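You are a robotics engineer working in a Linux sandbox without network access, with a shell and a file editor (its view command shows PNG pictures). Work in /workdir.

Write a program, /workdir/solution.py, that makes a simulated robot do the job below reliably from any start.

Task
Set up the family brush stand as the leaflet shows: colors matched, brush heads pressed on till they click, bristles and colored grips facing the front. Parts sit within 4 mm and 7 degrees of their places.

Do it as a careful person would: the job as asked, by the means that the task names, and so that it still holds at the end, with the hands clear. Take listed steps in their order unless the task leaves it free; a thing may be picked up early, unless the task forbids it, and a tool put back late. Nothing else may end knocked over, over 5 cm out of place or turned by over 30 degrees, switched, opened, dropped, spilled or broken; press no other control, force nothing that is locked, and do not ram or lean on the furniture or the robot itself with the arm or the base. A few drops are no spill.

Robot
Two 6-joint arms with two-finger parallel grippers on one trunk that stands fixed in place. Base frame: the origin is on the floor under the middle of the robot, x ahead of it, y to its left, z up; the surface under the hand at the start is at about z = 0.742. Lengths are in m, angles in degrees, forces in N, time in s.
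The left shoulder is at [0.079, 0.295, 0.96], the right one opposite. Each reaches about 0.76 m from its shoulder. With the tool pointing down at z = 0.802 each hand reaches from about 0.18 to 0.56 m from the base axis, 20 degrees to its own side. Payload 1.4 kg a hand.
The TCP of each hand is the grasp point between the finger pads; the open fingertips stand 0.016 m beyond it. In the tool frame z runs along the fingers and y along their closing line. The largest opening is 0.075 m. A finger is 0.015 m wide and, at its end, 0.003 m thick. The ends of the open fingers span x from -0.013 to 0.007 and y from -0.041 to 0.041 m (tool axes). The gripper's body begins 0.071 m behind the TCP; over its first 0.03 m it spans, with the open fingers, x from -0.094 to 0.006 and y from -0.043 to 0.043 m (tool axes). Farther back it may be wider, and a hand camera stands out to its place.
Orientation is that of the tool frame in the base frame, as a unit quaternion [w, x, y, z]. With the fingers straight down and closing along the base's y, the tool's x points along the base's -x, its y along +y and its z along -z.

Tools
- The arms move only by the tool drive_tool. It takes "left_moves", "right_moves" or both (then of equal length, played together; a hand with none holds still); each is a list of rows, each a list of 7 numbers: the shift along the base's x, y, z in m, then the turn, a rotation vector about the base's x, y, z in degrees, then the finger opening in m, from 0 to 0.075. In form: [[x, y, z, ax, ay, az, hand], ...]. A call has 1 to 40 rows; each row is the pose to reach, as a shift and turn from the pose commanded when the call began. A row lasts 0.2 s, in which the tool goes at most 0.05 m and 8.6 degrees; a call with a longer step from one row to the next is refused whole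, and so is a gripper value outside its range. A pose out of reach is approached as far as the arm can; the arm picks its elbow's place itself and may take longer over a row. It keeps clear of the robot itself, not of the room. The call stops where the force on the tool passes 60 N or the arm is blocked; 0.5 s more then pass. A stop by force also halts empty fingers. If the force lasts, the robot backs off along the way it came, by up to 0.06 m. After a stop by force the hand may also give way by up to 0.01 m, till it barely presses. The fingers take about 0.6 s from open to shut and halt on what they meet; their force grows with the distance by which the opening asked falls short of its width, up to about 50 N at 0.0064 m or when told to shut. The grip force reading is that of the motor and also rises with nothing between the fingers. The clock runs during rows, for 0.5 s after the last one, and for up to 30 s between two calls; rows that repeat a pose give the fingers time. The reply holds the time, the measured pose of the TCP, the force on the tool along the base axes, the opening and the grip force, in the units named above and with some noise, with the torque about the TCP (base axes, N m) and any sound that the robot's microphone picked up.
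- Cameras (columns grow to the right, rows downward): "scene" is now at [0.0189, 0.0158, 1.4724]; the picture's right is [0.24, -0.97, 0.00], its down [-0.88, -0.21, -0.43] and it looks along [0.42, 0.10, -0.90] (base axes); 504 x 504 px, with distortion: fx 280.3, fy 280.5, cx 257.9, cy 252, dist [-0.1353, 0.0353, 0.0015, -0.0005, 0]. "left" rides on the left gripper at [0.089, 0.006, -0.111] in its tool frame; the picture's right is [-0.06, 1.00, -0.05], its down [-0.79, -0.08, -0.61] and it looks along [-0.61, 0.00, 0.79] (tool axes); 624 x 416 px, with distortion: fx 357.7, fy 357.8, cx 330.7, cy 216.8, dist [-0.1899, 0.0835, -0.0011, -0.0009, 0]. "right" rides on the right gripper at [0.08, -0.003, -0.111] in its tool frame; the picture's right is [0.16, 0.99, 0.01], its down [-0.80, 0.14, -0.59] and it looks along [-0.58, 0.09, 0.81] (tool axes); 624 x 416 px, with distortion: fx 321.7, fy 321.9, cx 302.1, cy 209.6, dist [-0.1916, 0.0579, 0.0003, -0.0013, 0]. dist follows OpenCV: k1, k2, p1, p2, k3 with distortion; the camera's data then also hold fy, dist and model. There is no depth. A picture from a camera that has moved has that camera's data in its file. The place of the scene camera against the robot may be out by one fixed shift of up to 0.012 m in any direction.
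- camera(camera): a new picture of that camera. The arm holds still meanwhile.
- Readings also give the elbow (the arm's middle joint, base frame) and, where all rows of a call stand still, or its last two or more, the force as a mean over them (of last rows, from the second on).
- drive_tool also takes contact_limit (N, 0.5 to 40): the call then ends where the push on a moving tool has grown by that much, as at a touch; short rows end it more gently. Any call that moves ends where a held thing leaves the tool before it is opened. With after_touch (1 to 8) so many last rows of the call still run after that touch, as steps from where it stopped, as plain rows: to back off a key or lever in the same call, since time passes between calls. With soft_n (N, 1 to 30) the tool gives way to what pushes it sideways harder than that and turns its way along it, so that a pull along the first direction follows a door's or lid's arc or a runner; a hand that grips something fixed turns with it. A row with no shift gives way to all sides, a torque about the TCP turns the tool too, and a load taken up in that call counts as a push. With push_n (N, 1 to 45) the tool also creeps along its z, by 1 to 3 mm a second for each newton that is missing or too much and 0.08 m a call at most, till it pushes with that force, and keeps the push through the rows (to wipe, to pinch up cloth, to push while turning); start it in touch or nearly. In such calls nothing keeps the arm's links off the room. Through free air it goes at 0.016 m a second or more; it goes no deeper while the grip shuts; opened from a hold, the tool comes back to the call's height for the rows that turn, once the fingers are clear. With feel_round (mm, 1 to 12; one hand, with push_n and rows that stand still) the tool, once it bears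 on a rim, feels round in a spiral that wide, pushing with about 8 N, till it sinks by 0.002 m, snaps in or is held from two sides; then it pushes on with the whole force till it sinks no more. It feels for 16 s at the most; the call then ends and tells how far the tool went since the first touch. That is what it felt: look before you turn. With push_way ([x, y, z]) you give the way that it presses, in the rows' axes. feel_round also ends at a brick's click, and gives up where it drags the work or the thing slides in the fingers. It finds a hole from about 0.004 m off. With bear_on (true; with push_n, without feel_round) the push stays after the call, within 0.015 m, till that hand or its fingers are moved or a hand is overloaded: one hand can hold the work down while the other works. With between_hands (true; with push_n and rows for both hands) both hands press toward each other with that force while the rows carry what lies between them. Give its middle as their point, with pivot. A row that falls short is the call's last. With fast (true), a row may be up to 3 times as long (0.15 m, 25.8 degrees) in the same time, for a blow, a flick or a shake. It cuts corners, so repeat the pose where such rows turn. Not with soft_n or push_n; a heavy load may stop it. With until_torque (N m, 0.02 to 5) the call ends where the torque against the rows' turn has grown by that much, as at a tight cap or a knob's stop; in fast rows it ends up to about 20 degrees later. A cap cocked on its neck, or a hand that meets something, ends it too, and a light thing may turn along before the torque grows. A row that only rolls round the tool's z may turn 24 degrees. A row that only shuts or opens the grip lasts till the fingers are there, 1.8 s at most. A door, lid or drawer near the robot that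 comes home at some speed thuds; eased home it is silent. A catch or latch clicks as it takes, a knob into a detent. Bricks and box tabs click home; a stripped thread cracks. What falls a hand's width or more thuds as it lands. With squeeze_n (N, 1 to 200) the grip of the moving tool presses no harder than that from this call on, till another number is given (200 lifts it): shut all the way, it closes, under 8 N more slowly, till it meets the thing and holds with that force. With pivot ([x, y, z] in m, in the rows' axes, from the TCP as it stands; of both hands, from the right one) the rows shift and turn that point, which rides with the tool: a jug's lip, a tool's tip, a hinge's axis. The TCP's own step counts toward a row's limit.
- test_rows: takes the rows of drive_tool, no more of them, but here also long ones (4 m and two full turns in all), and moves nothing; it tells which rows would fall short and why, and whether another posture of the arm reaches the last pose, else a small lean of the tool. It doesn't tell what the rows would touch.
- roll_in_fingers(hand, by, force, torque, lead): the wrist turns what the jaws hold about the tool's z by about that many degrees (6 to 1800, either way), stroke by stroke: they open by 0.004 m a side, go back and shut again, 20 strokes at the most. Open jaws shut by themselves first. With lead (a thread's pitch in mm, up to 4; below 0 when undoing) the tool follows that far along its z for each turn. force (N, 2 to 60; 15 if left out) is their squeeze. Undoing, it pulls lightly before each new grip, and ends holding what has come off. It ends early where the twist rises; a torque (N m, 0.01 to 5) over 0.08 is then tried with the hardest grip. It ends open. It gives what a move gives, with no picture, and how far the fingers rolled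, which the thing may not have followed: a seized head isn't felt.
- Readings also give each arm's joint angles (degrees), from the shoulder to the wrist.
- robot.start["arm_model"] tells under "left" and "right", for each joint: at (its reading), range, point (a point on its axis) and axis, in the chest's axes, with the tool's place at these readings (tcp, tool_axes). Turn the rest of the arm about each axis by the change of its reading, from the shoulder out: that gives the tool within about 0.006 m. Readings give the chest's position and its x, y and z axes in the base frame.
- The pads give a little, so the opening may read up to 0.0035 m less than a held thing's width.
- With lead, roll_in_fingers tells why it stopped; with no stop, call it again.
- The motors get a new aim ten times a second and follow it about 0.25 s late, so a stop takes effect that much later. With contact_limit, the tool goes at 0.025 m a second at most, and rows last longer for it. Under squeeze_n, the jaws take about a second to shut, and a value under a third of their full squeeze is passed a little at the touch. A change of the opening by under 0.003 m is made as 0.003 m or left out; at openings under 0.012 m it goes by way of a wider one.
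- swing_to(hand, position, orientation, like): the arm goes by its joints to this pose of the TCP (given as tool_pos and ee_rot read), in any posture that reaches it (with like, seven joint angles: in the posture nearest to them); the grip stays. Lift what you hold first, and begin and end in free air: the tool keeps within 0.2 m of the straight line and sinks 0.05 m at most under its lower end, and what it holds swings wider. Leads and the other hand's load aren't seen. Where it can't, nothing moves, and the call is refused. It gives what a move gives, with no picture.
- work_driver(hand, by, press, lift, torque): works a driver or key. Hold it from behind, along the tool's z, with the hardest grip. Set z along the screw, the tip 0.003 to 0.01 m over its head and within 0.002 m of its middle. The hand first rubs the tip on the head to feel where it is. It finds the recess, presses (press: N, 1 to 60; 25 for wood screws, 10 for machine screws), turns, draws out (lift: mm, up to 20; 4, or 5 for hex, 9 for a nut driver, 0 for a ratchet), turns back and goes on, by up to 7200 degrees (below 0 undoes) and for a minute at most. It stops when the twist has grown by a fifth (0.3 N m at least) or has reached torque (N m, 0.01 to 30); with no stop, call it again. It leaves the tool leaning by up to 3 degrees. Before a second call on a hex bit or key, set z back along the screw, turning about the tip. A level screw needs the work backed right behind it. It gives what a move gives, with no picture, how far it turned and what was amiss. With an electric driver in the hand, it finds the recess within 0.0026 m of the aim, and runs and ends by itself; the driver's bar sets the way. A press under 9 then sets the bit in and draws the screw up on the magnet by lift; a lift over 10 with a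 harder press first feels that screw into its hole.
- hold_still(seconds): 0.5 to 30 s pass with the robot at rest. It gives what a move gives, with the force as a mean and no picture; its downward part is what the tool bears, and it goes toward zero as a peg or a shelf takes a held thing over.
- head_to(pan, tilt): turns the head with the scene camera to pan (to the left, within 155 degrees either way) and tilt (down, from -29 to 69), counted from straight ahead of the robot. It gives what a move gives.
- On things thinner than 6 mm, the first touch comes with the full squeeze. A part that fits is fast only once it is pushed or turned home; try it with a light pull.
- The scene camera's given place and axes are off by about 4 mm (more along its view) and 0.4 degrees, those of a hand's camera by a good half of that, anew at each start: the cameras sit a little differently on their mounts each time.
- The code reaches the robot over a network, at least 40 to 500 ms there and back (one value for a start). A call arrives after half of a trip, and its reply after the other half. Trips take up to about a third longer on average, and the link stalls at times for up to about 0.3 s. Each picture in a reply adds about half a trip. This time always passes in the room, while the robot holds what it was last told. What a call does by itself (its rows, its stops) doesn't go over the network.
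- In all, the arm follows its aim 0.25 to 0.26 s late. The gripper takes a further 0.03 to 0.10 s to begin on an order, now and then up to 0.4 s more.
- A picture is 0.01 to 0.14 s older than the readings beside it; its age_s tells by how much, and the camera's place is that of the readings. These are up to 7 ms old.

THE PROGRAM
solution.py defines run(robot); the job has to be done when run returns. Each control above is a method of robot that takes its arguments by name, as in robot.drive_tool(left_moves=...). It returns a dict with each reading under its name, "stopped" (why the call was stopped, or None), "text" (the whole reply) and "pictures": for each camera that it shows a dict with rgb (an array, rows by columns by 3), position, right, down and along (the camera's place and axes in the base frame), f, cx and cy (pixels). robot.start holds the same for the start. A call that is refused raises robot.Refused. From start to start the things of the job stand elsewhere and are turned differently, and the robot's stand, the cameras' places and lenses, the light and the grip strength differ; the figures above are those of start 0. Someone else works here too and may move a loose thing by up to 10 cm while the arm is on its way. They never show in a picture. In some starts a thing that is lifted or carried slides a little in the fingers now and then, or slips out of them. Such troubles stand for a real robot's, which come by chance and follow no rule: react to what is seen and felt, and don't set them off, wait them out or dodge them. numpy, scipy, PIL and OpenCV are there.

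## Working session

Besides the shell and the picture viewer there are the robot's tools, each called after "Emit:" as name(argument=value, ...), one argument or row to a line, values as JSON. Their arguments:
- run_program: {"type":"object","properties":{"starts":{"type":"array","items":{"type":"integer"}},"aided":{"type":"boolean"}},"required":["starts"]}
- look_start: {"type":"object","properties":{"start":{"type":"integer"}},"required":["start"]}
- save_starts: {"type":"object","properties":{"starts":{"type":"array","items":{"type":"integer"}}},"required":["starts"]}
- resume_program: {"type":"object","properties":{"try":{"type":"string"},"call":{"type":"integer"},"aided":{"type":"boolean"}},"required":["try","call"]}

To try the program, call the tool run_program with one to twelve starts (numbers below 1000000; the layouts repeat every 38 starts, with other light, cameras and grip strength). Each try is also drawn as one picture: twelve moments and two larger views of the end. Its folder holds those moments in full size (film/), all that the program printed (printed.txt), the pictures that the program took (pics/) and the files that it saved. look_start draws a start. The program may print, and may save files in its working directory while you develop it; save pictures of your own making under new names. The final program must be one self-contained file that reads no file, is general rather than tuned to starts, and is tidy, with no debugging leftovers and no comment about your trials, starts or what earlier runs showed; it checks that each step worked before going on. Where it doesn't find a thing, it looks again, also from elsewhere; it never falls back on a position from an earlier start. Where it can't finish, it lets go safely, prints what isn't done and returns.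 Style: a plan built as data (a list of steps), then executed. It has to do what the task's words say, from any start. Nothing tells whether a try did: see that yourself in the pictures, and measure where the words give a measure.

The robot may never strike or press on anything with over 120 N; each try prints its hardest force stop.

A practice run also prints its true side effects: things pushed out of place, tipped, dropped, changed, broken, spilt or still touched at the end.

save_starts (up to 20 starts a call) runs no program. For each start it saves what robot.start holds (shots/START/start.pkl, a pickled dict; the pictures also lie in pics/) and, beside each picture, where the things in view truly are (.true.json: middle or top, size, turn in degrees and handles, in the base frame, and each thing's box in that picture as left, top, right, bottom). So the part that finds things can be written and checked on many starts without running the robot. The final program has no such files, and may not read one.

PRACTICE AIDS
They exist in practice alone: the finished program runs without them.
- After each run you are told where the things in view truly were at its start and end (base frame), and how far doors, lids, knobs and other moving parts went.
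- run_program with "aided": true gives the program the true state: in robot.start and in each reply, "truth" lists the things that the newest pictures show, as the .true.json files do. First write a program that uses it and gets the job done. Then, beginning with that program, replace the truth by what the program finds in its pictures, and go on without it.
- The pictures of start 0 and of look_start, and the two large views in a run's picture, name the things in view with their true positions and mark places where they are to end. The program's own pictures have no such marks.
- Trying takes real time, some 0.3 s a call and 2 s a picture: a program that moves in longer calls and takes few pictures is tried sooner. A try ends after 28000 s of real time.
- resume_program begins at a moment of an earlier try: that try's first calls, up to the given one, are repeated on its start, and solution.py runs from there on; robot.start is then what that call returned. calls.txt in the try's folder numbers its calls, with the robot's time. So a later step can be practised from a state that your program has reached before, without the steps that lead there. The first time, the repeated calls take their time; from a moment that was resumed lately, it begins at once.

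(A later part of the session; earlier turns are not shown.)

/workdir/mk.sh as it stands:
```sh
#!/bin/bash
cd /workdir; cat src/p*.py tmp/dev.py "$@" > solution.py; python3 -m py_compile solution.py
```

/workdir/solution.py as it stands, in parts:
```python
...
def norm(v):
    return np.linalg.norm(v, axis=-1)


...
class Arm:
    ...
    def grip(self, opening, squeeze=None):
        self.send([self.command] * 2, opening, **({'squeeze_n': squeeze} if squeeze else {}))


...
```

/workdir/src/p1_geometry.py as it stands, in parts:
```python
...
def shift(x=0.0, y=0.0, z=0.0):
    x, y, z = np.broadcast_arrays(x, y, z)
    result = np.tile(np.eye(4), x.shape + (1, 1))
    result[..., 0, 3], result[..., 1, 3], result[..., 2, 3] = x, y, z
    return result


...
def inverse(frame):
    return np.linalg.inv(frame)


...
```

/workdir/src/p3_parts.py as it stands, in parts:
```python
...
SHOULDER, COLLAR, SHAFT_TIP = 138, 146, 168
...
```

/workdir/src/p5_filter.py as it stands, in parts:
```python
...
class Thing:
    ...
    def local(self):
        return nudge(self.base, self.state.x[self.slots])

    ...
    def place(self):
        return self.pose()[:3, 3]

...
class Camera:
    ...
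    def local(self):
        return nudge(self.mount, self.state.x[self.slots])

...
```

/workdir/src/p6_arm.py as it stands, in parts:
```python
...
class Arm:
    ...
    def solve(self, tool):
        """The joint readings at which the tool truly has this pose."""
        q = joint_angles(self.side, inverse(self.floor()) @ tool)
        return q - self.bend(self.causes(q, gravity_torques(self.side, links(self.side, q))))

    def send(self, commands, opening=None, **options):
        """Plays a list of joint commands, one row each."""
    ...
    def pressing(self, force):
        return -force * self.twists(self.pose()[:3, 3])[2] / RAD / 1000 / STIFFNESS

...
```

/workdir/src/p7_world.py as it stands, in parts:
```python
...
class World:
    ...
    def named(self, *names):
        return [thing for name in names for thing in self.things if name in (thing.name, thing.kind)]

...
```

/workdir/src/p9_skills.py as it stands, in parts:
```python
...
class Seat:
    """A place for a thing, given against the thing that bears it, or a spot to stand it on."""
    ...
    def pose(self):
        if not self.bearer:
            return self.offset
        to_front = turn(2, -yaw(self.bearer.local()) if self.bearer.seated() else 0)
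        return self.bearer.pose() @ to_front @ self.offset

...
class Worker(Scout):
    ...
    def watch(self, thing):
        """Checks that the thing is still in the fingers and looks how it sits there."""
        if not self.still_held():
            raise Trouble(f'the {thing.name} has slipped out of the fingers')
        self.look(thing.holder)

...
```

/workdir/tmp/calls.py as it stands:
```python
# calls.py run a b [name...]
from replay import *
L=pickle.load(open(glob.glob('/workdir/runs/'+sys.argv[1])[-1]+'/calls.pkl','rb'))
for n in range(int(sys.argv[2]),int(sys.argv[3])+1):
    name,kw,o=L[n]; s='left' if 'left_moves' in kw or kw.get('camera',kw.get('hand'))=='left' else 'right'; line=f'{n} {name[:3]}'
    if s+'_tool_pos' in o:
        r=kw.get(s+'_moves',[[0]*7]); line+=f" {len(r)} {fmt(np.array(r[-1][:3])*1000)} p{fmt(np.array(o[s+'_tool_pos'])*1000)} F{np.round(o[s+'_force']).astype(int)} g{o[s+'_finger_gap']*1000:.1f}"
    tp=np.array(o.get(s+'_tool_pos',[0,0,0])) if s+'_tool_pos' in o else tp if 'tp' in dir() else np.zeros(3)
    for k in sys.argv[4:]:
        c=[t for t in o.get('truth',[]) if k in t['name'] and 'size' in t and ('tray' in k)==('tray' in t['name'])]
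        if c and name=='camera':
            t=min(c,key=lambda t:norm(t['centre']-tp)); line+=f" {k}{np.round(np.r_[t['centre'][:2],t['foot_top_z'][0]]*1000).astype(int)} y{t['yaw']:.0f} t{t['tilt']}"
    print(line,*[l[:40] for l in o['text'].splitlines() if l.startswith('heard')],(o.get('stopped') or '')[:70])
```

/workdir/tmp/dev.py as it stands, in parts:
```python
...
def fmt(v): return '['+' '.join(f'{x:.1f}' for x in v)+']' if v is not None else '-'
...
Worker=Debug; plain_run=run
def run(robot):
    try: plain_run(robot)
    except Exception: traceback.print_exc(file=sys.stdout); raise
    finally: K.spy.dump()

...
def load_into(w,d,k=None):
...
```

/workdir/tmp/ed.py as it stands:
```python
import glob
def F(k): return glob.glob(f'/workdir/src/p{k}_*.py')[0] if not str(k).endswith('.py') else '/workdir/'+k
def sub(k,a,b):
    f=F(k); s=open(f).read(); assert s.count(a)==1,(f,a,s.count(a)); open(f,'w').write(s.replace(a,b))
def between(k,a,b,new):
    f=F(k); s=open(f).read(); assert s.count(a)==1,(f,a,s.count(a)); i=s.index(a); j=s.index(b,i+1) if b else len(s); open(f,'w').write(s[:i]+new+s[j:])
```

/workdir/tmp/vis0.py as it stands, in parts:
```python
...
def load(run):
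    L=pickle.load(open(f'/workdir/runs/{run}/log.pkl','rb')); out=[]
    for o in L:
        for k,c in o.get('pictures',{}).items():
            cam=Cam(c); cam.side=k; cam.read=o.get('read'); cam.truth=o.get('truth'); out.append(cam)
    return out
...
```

```bash
cd /workdir && cat mk.sh && cat > tmp/e.py <<'E'
from ed import *
sub('tmp/dev.py',"""    try: plain_run(robot)
""","""    try:
        if 'SNAP' in globals():
            Worker(robot); load_into(K.world,pickle.load(open('/workdir/runs/'+SNAP+'.pkl','rb'))[0],K)
        globals().get('experiment',plain_run)(robot)
""")
E
cd tmp && python3 e.py && cd .. && cat > mkx.sh <<'E'
#!/bin/sh
# mkx.sh run/sNNN experiment.py
cd /workdir; ./mk.sh; echo "SNAP='$1'" >> solution.py; cat $2 >> solution.py; python3 -m py_compile solution.py && echo ok
E
chmod +x mkx.sh; cp solution.py tmp/sol_026.py; cat > tmp/x1.py <<'E'
def experiment(robot):
    a=K.last_grasp.arm; s=a.side; a.grip(0,200); R=K.spy
    def tell(o):
        print(o['time_s'],fmt(np.array(o[s+'_tool_pos'])*1000),o[s+'_joint angles'],o[s+'_force'],o.get(s+'_mean force'),o['stopped'],[l for l in o['text'].splitlines() if not l.startswith(('left_','right_','chest','head','time','stops'))])
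        R.camera(camera=s); print('   ',[(t['name'][:9],t['centre'],t['tilt']) for t in R.now if 'size' in t and t['centre'][2]>.8 and norm(np.array(t['centre'][:2])-o[s+'_tool_pos'][:2])<.035])
    for k in range(4):
        tell(R.drive_tool(**{s+'_moves':[[0,0,0,0,0,0,0]]*12},push_n=40,push_way=[0,0,-1],bear_on=True))
E
./mkx.sh 026_start4/s846 tmp/x1.py
```

```text
#!/bin/bash
cd /workdir; cat src/p*.py tmp/dev.py "$@" > solution.py; python3 -m py_compile solution.py
ok
```

Emit:
resume_program(
  try="026_start4",
  call=845,
  aided=true,
)

```text
start 4: the program ran to its end; ended at 1365 s after 9 calls; force stops 0; side effects: tb head is still touched; tb green is still touched; picture: runs/027_start4/film.png
truly, at the start (base frame, m): family brush stand middle [0.559, 0.076, 0.758], turned 160.0 degrees; pink toothbrush handle middle [0.513, 0.289, 0.825], turned 33.0 degrees; pink ring middle [0.423, -0.296, 0.745], turned 20.0 degrees; blue toothbrush handle middle [0.529, 0.408, 0.825], turned 11.0 degrees; blue ring middle [0.511, -0.171, 0.745], turned 54.0 degrees; green toothbrush handle middle [0.521, 0.348, 0.825], turned -19.0 degrees; green ring middle [0.469, -0.29, 0.745], turned 88.0 degrees; floss box middle [0.549, 0.481, 0.76], turned -72.0 degrees; gray drip saucer middle [0.444, -0.237, 0.749], turned -136.0 degrees; yellow rinsing cup middle [0.399, 0.324, 0.781], turned 9.0 degrees; brush head middle [0.534, -0.149, 0.778], turned -65.0 degrees; brush head middle [0.558, -0.236, 0.778], turned -87.0 degrees; brush head middle [0.576, -0.277, 0.782], turned -81.0 degrees; handle tray middle [0.457, 0.356, 0.745], turned -97.0 degrees; brush head tray middle [0.504, -0.228, 0.749], turned -81.0 degrees
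truly, at the end (base frame, m): family brush stand middle [0.569, 0.072, 0.795], turned 159.0 degrees; pink toothbrush handle middle [0.713, 0.016, 0.842], turned 160.0 degrees; pink ring middle [0.744, 0.002, 0.89], turned 41.0 degrees; blue toothbrush handle middle [0.647, 0.042, 0.862], turned 156.0 degrees; blue ring middle [0.664, 0.035, 0.917], turned 44.0 degrees; green toothbrush handle middle [0.613, 0.058, 0.873], turned 159.0 degrees; green ring middle [0.639, 0.05, 0.924], turned 111.0 degrees; floss box middle [0.54, 0.084, 0.83], turned 159.0 degrees; gray drip saucer middle [0.478, 0.107, 0.833], turned -109.0 degrees; yellow rinsing cup middle [0.485, 0.104, 0.869], turned -25.0 degrees; brush head middle [0.762, -0.005, 0.941], turned 163.0 degrees; brush head middle [0.558, -0.237, 0.778], turned -87.0 degrees; brush head middle [0.576, -0.277, 0.782], turned -81.0 degrees; toothbrush leaflet middle [0.844, 0.067, 0.87], turned -88.0 degrees; brush head tray middle [0.504, -0.228, 0.749], turned -81.0 degrees
```

```bash
cd /workdir/runs; d=$(ls -d * | tail -1); echo $d; cut -c1-400 $d/out.txt
```

```text
027_start4
1354.4 [678.2 25.2 957.0] [22.7, 52.2, 0.0, 56.4, 7.2, 83.9, -3.0] [-0.3, 0.5, 10.4] [2.4, -0.97, 5.58] None ["left joints allow a turn about the tool's z of: [110.0, -120.0]"]
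    [('pink toot', [0.676, 0.032, 0.846], 10), ('pink ring', [0.686, 0.028, 0.903], 10), ('brush hea', [0.686, 0.032, 0.957], 9)]
1357.7 [698.3 15.3 949.2] [22.6, 54.6, 0.0, 61.6, -9.7, 83.3, -2.6] [-6.5, 2.6, 14.6] [-5.55, 3.11, 14.86] None ["left joints allow a turn about the tool's z of: [110.0, -120.0]"]
    [('pink toot', [0.688, 0.027, 0.845], 19), ('pink ring', [0.706, 0.02, 0.9], 19), ('brush hea', [0.712, 0.021, 0.954], 3)]
1361.0 [726.1 1.3 936.2] [22.6, 63.2, 0.0, 59.2, -28.1, 82.7, -2.6] [-6.5, 1.4, 16.5] [-6.35, 2.73, 16.12] None ["left joints allow a turn about the tool's z of: [110.0, -120.0]"]
    [('pink toot', [0.705, 0.02, 0.843], 29), ('pink ring', [0.731, 0.01, 0.894], 29), ('brush hea', [0.745, 0.005, 0.946], 8)]
1364.3 [742.7 -6.7 916.3] [22.7, 71.3, 0.0, 49.6, -28.6, 82.6, -1.7] [-18.5, 6.0, 31.8] [-10.44, 4.12, 23.89] None ["left joints allow a turn about the tool's z of: [110.0, -120.0]"]
    [('pink ring', [0.744, 0.003, 0.89], 34), ('brush hea', [0.762, -0.004, 0.941], 13)]
```

```bash
cd /workdir && cat > tmp/x0.py <<'E'
def setup():
    global a,s,R,head,seat,home
    a=K.last_grasp.arm; s=a.side; R=K.spy; head=a.held; seat=Seat(min(K.world.named('handle'),key=lambda t:norm(t.place()-head.place())),shift(z=COLLAR)); K.watch(head); home=seat.pose()@inverse(head.local()); a.grip(0,200)
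def tell(pic=False):
    o=a.reply; print(o['time_s'],fmt(np.array(o[s+'_tool_pos'])*1000),fmt(a.command-a.q),o[s+'_force'],o.get(s+'_mean force'),o['stopped'],[l for l in o['text'].splitlines() if l.startswith('heard')])
    if pic: R.camera(camera=s); print('   ',[(t['name'][:9],t['centre'][:2],t['foot_top_z'][0],t['tilt'],t['yaw']) for t in R.now if 'size' in t and t['centre'][2]>.8 and 'ring' not in t['name'] and norm(np.array(t['centre'][:2])-o[s+'_tool_pos'][:2])<.035])
def ramp_(fs,**k):
    try: a.send([a.solve(shift(z=h)@home)+a.bias+a.pressing(f) for f,h in fs],**k)
    except Trouble as e: print(e,R.log[-2][2].get(s+'_mean force'),'heard' in R.log[-2][2]['text'])
    tell(True)
E
cat tmp/x0.py - > tmp/x1.py <<'E'
def experiment(robot):
    setup()
    ramp_([(3,12),(6,10),(9,8),(12,4),(14,2),(16,2),(16,2),(16,2)])
    ramp_([(f,1) for f in (20,24,28,32,36,40,36,32,28,24,20,16,16)])
    ramp_([(f,0) for f in (12,8,4,1,1,1)])
E
./mkx.sh 026_start4/s846 tmp/x1.py
```

```text
ok
```

Emit:
resume_program(
  try="026_start4",
  call=845,
  aided=true,
)

```text
start 4: the program ran to its end; ended at 1360 s after 9 calls; force stops 0; side effects: tb head is still touched; picture: runs/028_start4/film.png
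truly, at the start (base frame, m): family brush stand middle [0.559, 0.076, 0.758], turned 160.0 degrees; pink toothbrush handle middle [0.513, 0.289, 0.825], turned 33.0 degrees; pink ring middle [0.423, -0.296, 0.745], turned 20.0 degrees; blue toothbrush handle middle [0.529, 0.408, 0.825], turned 11.0 degrees; blue ring middle [0.511, -0.171, 0.745], turned 54.0 degrees; green toothbrush handle middle [0.521, 0.348, 0.825], turned -19.0 degrees; green ring middle [0.469, -0.29, 0.745], turned 88.0 degrees; floss box middle [0.549, 0.481, 0.76], turned -72.0 degrees; gray drip saucer middle [0.444, -0.237, 0.749], turned -136.0 degrees; yellow rinsing cup middle [0.399, 0.324, 0.781], turned 9.0 degrees; brush head middle [0.534, -0.149, 0.778], turned -65.0 degrees; brush head middle [0.558, -0.236, 0.778], turned -87.0 degrees; brush head middle [0.576, -0.277, 0.782], turned -81.0 degrees; handle tray middle [0.457, 0.356, 0.745], turned -97.0 degrees; brush head tray middle [0.504, -0.228, 0.749], turned -81.0 degrees
truly, at the end (base frame, m): family brush stand middle [0.559, 0.076, 0.758], turned 159.0 degrees; pink toothbrush handle middle [0.665, 0.037, 0.845], turned 160.0 degrees; pink ring middle [0.665, 0.037, 0.903], turned 37.0 degrees; blue toothbrush handle middle [0.614, 0.055, 0.845], turned 159.0 degrees; blue ring middle [0.614, 0.055, 0.903], turned 47.0 degrees; green toothbrush handle middle [0.566, 0.074, 0.845], turned 158.0 degrees; green ring middle [0.566, 0.074, 0.903], turned 113.0 degrees; floss box middle [0.521, 0.091, 0.784], turned 160.0 degrees; gray drip saucer middle [0.46, 0.113, 0.769], turned -109.0 degrees; yellow rinsing cup middle [0.458, 0.113, 0.805], turned -24.0 degrees; brush head middle [0.666, 0.038, 0.944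], turned 158.0 degrees; brush head middle [0.558, -0.237, 0.778], turned -87.0 degrees; brush head middle [0.576, -0.277, 0.782], turned -81.0 degrees; toothbrush leaflet middle [0.844, 0.067, 0.87], turned -88.0 degrees; brush head tray middle [0.504, -0.228, 0.749], turned -81.0 degrees; handle tray middle [0.455, 0.357, 0.745], turned -98.0 degrees
```

```bash
cd /workdir/runs; d=$(ls -d * | tail -1); echo $d; cut -c1-300 $d/out.txt
```

```text
028_start4
    1 l  
1354.0 [658.0 32.8 942.5] [0.2 6.4 5.3 13.4 2.3 -0.7] [-2.3, -0.3, 14.6] [-0.47, -0.09, 15.09] None []
    [('pink toot', [0.664, 0.037], 0.761, 0, 160.0), ('brush hea', [0.666, 0.039], 0.912, 1, 159.0)]
   ## 5 heard: snap
   ## stopped 5 stopped in row 8 (left hand): the arm was blocked; the commanded pose is now the measured one
the left arm was stopped: stopped in row 8 (left hand): the arm was blocked; the commanded pose is now the measured one None True
1357.3 [659.6 32.4 946.4] [0.0 -0.2 1.3 1.4 0.2 0.1] [3.8, -1.5, 3.7] None None []
    [('pink toot', [0.665, 0.037], 0.761, 1, 160.0), ('brush hea', [0.667, 0.038], 0.907, 0, 158.0)]
1359.8 [660.6 32.7 946.1] [0.2 0.4 0.2 1.3 0.8 0.3] [-0.7, 0.1, 2.1] [-0.71, 0.25, 2.36] None []
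    [('pink toot', [0.665, 0.037], 0.761, 0, 160.0), ('brush hea', [0.666, 0.038], 0.907, 1, 158.0)]
```

```bash
cd /workdir && cat tmp/x0.py - > tmp/x1.py <<'E'
def experiment(robot):
    setup()
    ramp_([(3,12),(6,10),(9,8),(12,4),(14,2),(16,2),(16,2),(16,2)])
    ramp_([(f,2) for f in (*range(18,51,2),*range(46,10,-4))])
    ramp_([(f,0) for f in (12,8,4,1,1,1)])
E
./mkx.sh 026_start4/s846 tmp/x1.py
```

```text
ok
```

Emit:
resume_program(
  try="026_start4",
  call=845,
  aided=true,
)

```text
start 4: the program ran to its end; ended at 1361 s after 9 calls; force stops 0; side effects: tb head is still touched; picture: runs/029_start4/film.png
truly, at the start (base frame, m): family brush stand middle [0.559, 0.076, 0.758], turned 160.0 degrees; pink toothbrush handle middle [0.513, 0.289, 0.825], turned 33.0 degrees; pink ring middle [0.423, -0.296, 0.745], turned 20.0 degrees; blue toothbrush handle middle [0.529, 0.408, 0.825], turned 11.0 degrees; blue ring middle [0.511, -0.171, 0.745], turned 54.0 degrees; green toothbrush handle middle [0.521, 0.348, 0.825], turned -19.0 degrees; green ring middle [0.469, -0.29, 0.745], turned 88.0 degrees; floss box middle [0.549, 0.481, 0.76], turned -72.0 degrees; gray drip saucer middle [0.444, -0.237, 0.749], turned -136.0 degrees; yellow rinsing cup middle [0.399, 0.324, 0.781], turned 9.0 degrees; brush head middle [0.534, -0.149, 0.778], turned -65.0 degrees; brush head middle [0.558, -0.236, 0.778], turned -87.0 degrees; brush head middle [0.576, -0.277, 0.782], turned -81.0 degrees; handle tray middle [0.457, 0.356, 0.745], turned -97.0 degrees; brush head tray middle [0.504, -0.228, 0.749], turned -81.0 degrees
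truly, at the end (base frame, m): family brush stand middle [0.559, 0.076, 0.758], turned 159.0 degrees; pink toothbrush handle middle [0.664, 0.037, 0.845], turned 159.0 degrees; pink ring middle [0.665, 0.037, 0.903], turned 36.0 degrees; blue toothbrush handle middle [0.614, 0.055, 0.845], turned 159.0 degrees; blue ring middle [0.614, 0.055, 0.903], turned 47.0 degrees; green toothbrush handle middle [0.566, 0.074, 0.845], turned 158.0 degrees; green ring middle [0.566, 0.074, 0.903], turned 113.0 degrees; floss box middle [0.521, 0.091, 0.784], turned 160.0 degrees; gray drip saucer middle [0.46, 0.113, 0.769], turned -109.0 degrees; yellow rinsing cup middle [0.458, 0.113, 0.805], turned -24.0 degrees; brush head middle [0.666, 0.038, 0.944], turned 159.0 degrees; brush head middle [0.558, -0.237, 0.778], turned -87.0 degrees; brush head middle [0.576, -0.277, 0.782], turned -81.0 degrees; toothbrush leaflet middle [0.844, 0.067, 0.87], turned -88.0 degrees; brush head tray middle [0.504, -0.228, 0.749], turned -81.0 degrees; handle tray middle [0.455, 0.357, 0.745], turned -98.0 degrees
```

```bash
cd /workdir/runs; d=$(ls -d * | tail -1); echo $d; cut -c1-300 $d/out.txt; sed -n '/DONE 405/,/DONE 451/p' 026_start0/out.txt | cut -c1-230; cd ../tmp; python3 calls.py 026_start0 434 451 'brush head' 'blue tooth'
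```

```text
029_start4
    1 l  
1354.0 [657.5 34.1 942.6] [0.3 6.1 6.3 12.2 2.2 -0.6] [-0.7, -0.9, 14.9] [-0.04, -0.2, 14.68] None []
    [('pink toot', [0.664, 0.038], 0.761, 1, 160.0), ('brush hea', [0.665, 0.04], 0.912, 1, 159.0)]
   ## 5 heard: snap
   ## stopped 5 stopped in row 13 (left hand): the arm was blocked; the commanded pose is now the measured one
the left arm was stopped: stopped in row 13 (left hand): the arm was blocked; the commanded pose is now the measured one None True
1358.4 [659.8 32.5 946.6] [0.0 -0.5 1.7 1.1 0.2 -0.0] [4.1, -1.6, 3.4] None None []
    [('pink toot', [0.664, 0.037], 0.761, 1, 159.0), ('brush hea', [0.666, 0.038], 0.907, 0, 159.0)]
1360.9 [660.7 33.1 946.1] [0.1 0.5 -0.1 1.5 0.4 0.0] [-1.4, 0.4, 2.3] [-0.86, 0.38, 2.63] None []
    [('pink toot', [0.664, 0.037], 0.761, 1, 159.0), ('brush hea', [0.666, 0.038], 0.907, 1, 159.0)]
DONE 405 781s head est[0.1 0.1 0.0 0.0 0.0 -0.1] true[0.5 -1.0 0.0 -2.0] tilt 1,0
  inspect head doubt 1.4
    408 r head(110,0.83,1.16,8) [-6.1 2.8 8.0 0.8] 
  inspect head doubt 1.5
    410 r head(114,0.90,1.25,1) [-6.1 2.7 8.0 1.5] 
 grasp 410 head left pitch 45 z 21 q [48.4 62.0 67.1 2.1 82.9 -6.9] doubt 0.9
    413 l head(118,0.92,1.06,1) [-6.0 2.8 7.9 1.5] 
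    415 l head(119,0.87,0.61,1) [-6.0 2.7 7.7 1.5] 
    417 l head(127,0.85,0.58,10) [-5.9 4.3 7.6 -12.5] 
    421 l head(84,0.90,0.49,17) [-6.2 3.4 7.0 -14.5] 
   gap 13.7 in hand [0.2 0.1 -0.3 2.8 0.0 -0.3]
    423 l head(98,0.86,0.63,2) [-6.4 2.4 7.9 -14.5] 
 insert 423 head ending 0,0
    426 l bluehandle(113,0.88,1.08,2) head(87,0.91,0.69,2) [-9.5 2.0 7.9 -11.3] [-9.1 2.9 7.9 -0.1] est[2.3 1.4 34.7 -0.1 0.1 0.1] true[2.5 2.4 35.0 11.0] tilt 1,0
    428 l bluehandle(122,0.88,1.12,1) head(87,0.91,0.73,1) [-9.4 2.1 7.5 -11.3] [-9.1 2.9 7.9 -0.2] est[1.4 1.5 25.8 -0.2 0.1 0.1] true[1.5 2.4 26.0 11.0] tilt 0,0
    432 l bluehandle(124,0.85,1.00,1) head(87,0.91,0.69,6) [-9.2 3.2 8.0 -11.5] [-9.1 3.0 7.9 -0.2] est[-0.6 -0.6 25.4 -0.3 0.3 -0.1] true[-0.5 -0.6 25.0 11.0] tilt 1,0
    435 l bluehandle(128,0.88,1.10,1) head(87,0.91,0.74,1) [-9.6 2.0 7.5 -11.4] [-9.1 3.0 7.9 -0.2] est[0.1 0.5 24.9 0.2 0.2 0.1] true[0.5 1.4 25.0 11.0] tilt 1,0
    437 l bluehandle(123,0.91,1.08,2) head(87,0.91,0.78,0) [-9.1 1.6 7.9 -11.4] [-9.0 2.0 7.9 -0.2] est[0.7 0.1 14.8 0.2 -0.2 -0.0] true[0.5 0.4 15.0 11.0] tilt 1,0
   ## 445 heard: snap
    447 l bluehandle(132,0.91,1.16,2) head(67,0.88,0.64,0) [-9.3 1.9 7.8 -10.5] [-8.1 2.1 7.9 -0.2] est[-0.5 0.2 -0.3 0.1 0.0 -0.0] true[0.5 0.3 0.0 10.0] tilt 0,0
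    451 l bluehandle(112,0.89,1.10,1) head(118,0.82,1.02,1) [-9.2 2.3 8.1 -10.3] [-8.4 2.1 7.9 -0.4] est[-0.5 -0.0 -0.0 0.6 0.5 0.1] true[0.5 -0.7 0.0 10.0] tilt 1,0
DONE 451 874s head est[-0.1 -0.1 -0.0 0.0 0.0 0.1] true[0.5 -0.7 0.0 10.0] tilt 1,0
434 dri 3 [0.4 0.7 0.1] p[475.5 168.4 967.6] F[0 0 0] g13.3 
435 cam brush head[477 165 937] y-76 t1 blue tooth[478 164 766] y-87 t0 
436 dri 8 [-2.5 0.9 -23.5] p[475.7 168.5 956.8] F[ 0 -1  2] g13.3 
437 cam brush head[477 165 927] y-76 t1 blue tooth[478 165 766] y-87 t0 
438 dri 2 [0.0 0.0 0.0] p[475.6 168.4 956.7] F[0 0 2] g13.3 
439 dri 4 [-9.9 4.2 -10.0] p[475.1 168.3 955.6] F[ 0 -1  4] g13.3 
440 dri 4 [-13.3 5.4 -18.6] p[474.0 169.1 954.1] F[ 0 -2  6] g13.3 
441 dri 4 [-14.1 5.6 -17.5] p[468.5 170.3 945.6] F[-1  1  8] g13.3 
442 dri 4 [-13.4 5.6 -21.5] p[471.8 169.8 943.4] F[ 1  0 13] g13.3 
443 dri 4 [-18.3 6.0 -16.4] p[471.8 169.7 941.4] F[ 0 -2 17] g13.3 
444 dri 4 [-16.4 6.1 -13.5] p[469.4 169.8 936.2] F[ 0 -1 20] g13.3 
445 dri 4 [-15.5 6.2 -13.7] p[467.9 169.7 927.8] F[ 1 -1 23] g13.3 heard: snap 
446 dri 8 [100.3 -39.2 104.3] p[474.3 168.0 941.7] F[-1  0  1] g13.3 
447 cam brush head[476 165 912] y-77 t0 blue tooth[477 165 766] y-87 t0 
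448 dri 1 [2.1 -1.0 4.0] p[474.4 167.9 942.0] F[0 0 0] g13.3 
449 dri 2 [0.0 0.0 0.0] p[474.4 167.9 942.1] F[0 0 0] g30.3 
450 dri 10 [-17.6 27.9 43.1] p[456.3 197.4 971.1] F[-1  0  0] g30.3 
451 cam brush head[476 164 912] y-77 t1 blue tooth[477 165 766] y-87 t0 
```

```bash
cd /workdir/tmp; python3 zoom.py 5 260 026_start0:415:head 026_start0:417:head 026_start0:421:head 026_start0:423:head 026_start0:437:head; python3 calls.py 026_start0 413 426 'brush head'
```

```text
413 cam brush head[ 476 -175  746] y-89 t0 
414 dri 9 [14.9 -18.0 -12.0] p[465.1 -170.7 800.3] F[-2  4  0] g30.3 
415 cam brush head[ 476 -175  746] y-89 t0 
416 dri 7 [5.6 -11.3 -13.7] p[470.5 -182.6 787.0] F[-2  3  1] g30.3 
417 cam brush head[ 476 -177  746] y-75 t0 
418 dri 4 [1.0 -1.2 7.5] p[466.0 -183.7 782.3] F[0 0 0] g30.3 
419 dri 4 [1.6 -0.3 0.2] p[468.4 -185.4 784.9] F[-1  1  0] g30.3 
420 dri 2 [0.0 0.0 0.0] p[468.4 -185.3 784.8] F[0 2 0] g13.7 
421 cam brush head[ 476 -177  746] y-73 t3 
422 dri 9 [5.0 -1.1 47.6] p[467.9 -182.7 807.1] F[ 0  0 -1] g13.7 
423 cam brush head[ 474 -175  766] y-73 t3 
424 dri 40 [1.1 352.2 150.5] p[481.6 165.8 995.8] F[0 1 0] g13.3 
425 dri 3 [-5.7 1.3 -19.1] p[476.7 167.0 976.8] F[0 0 0] g13.3 
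426 cam brush head[479 166 947] y-76 t1 
```

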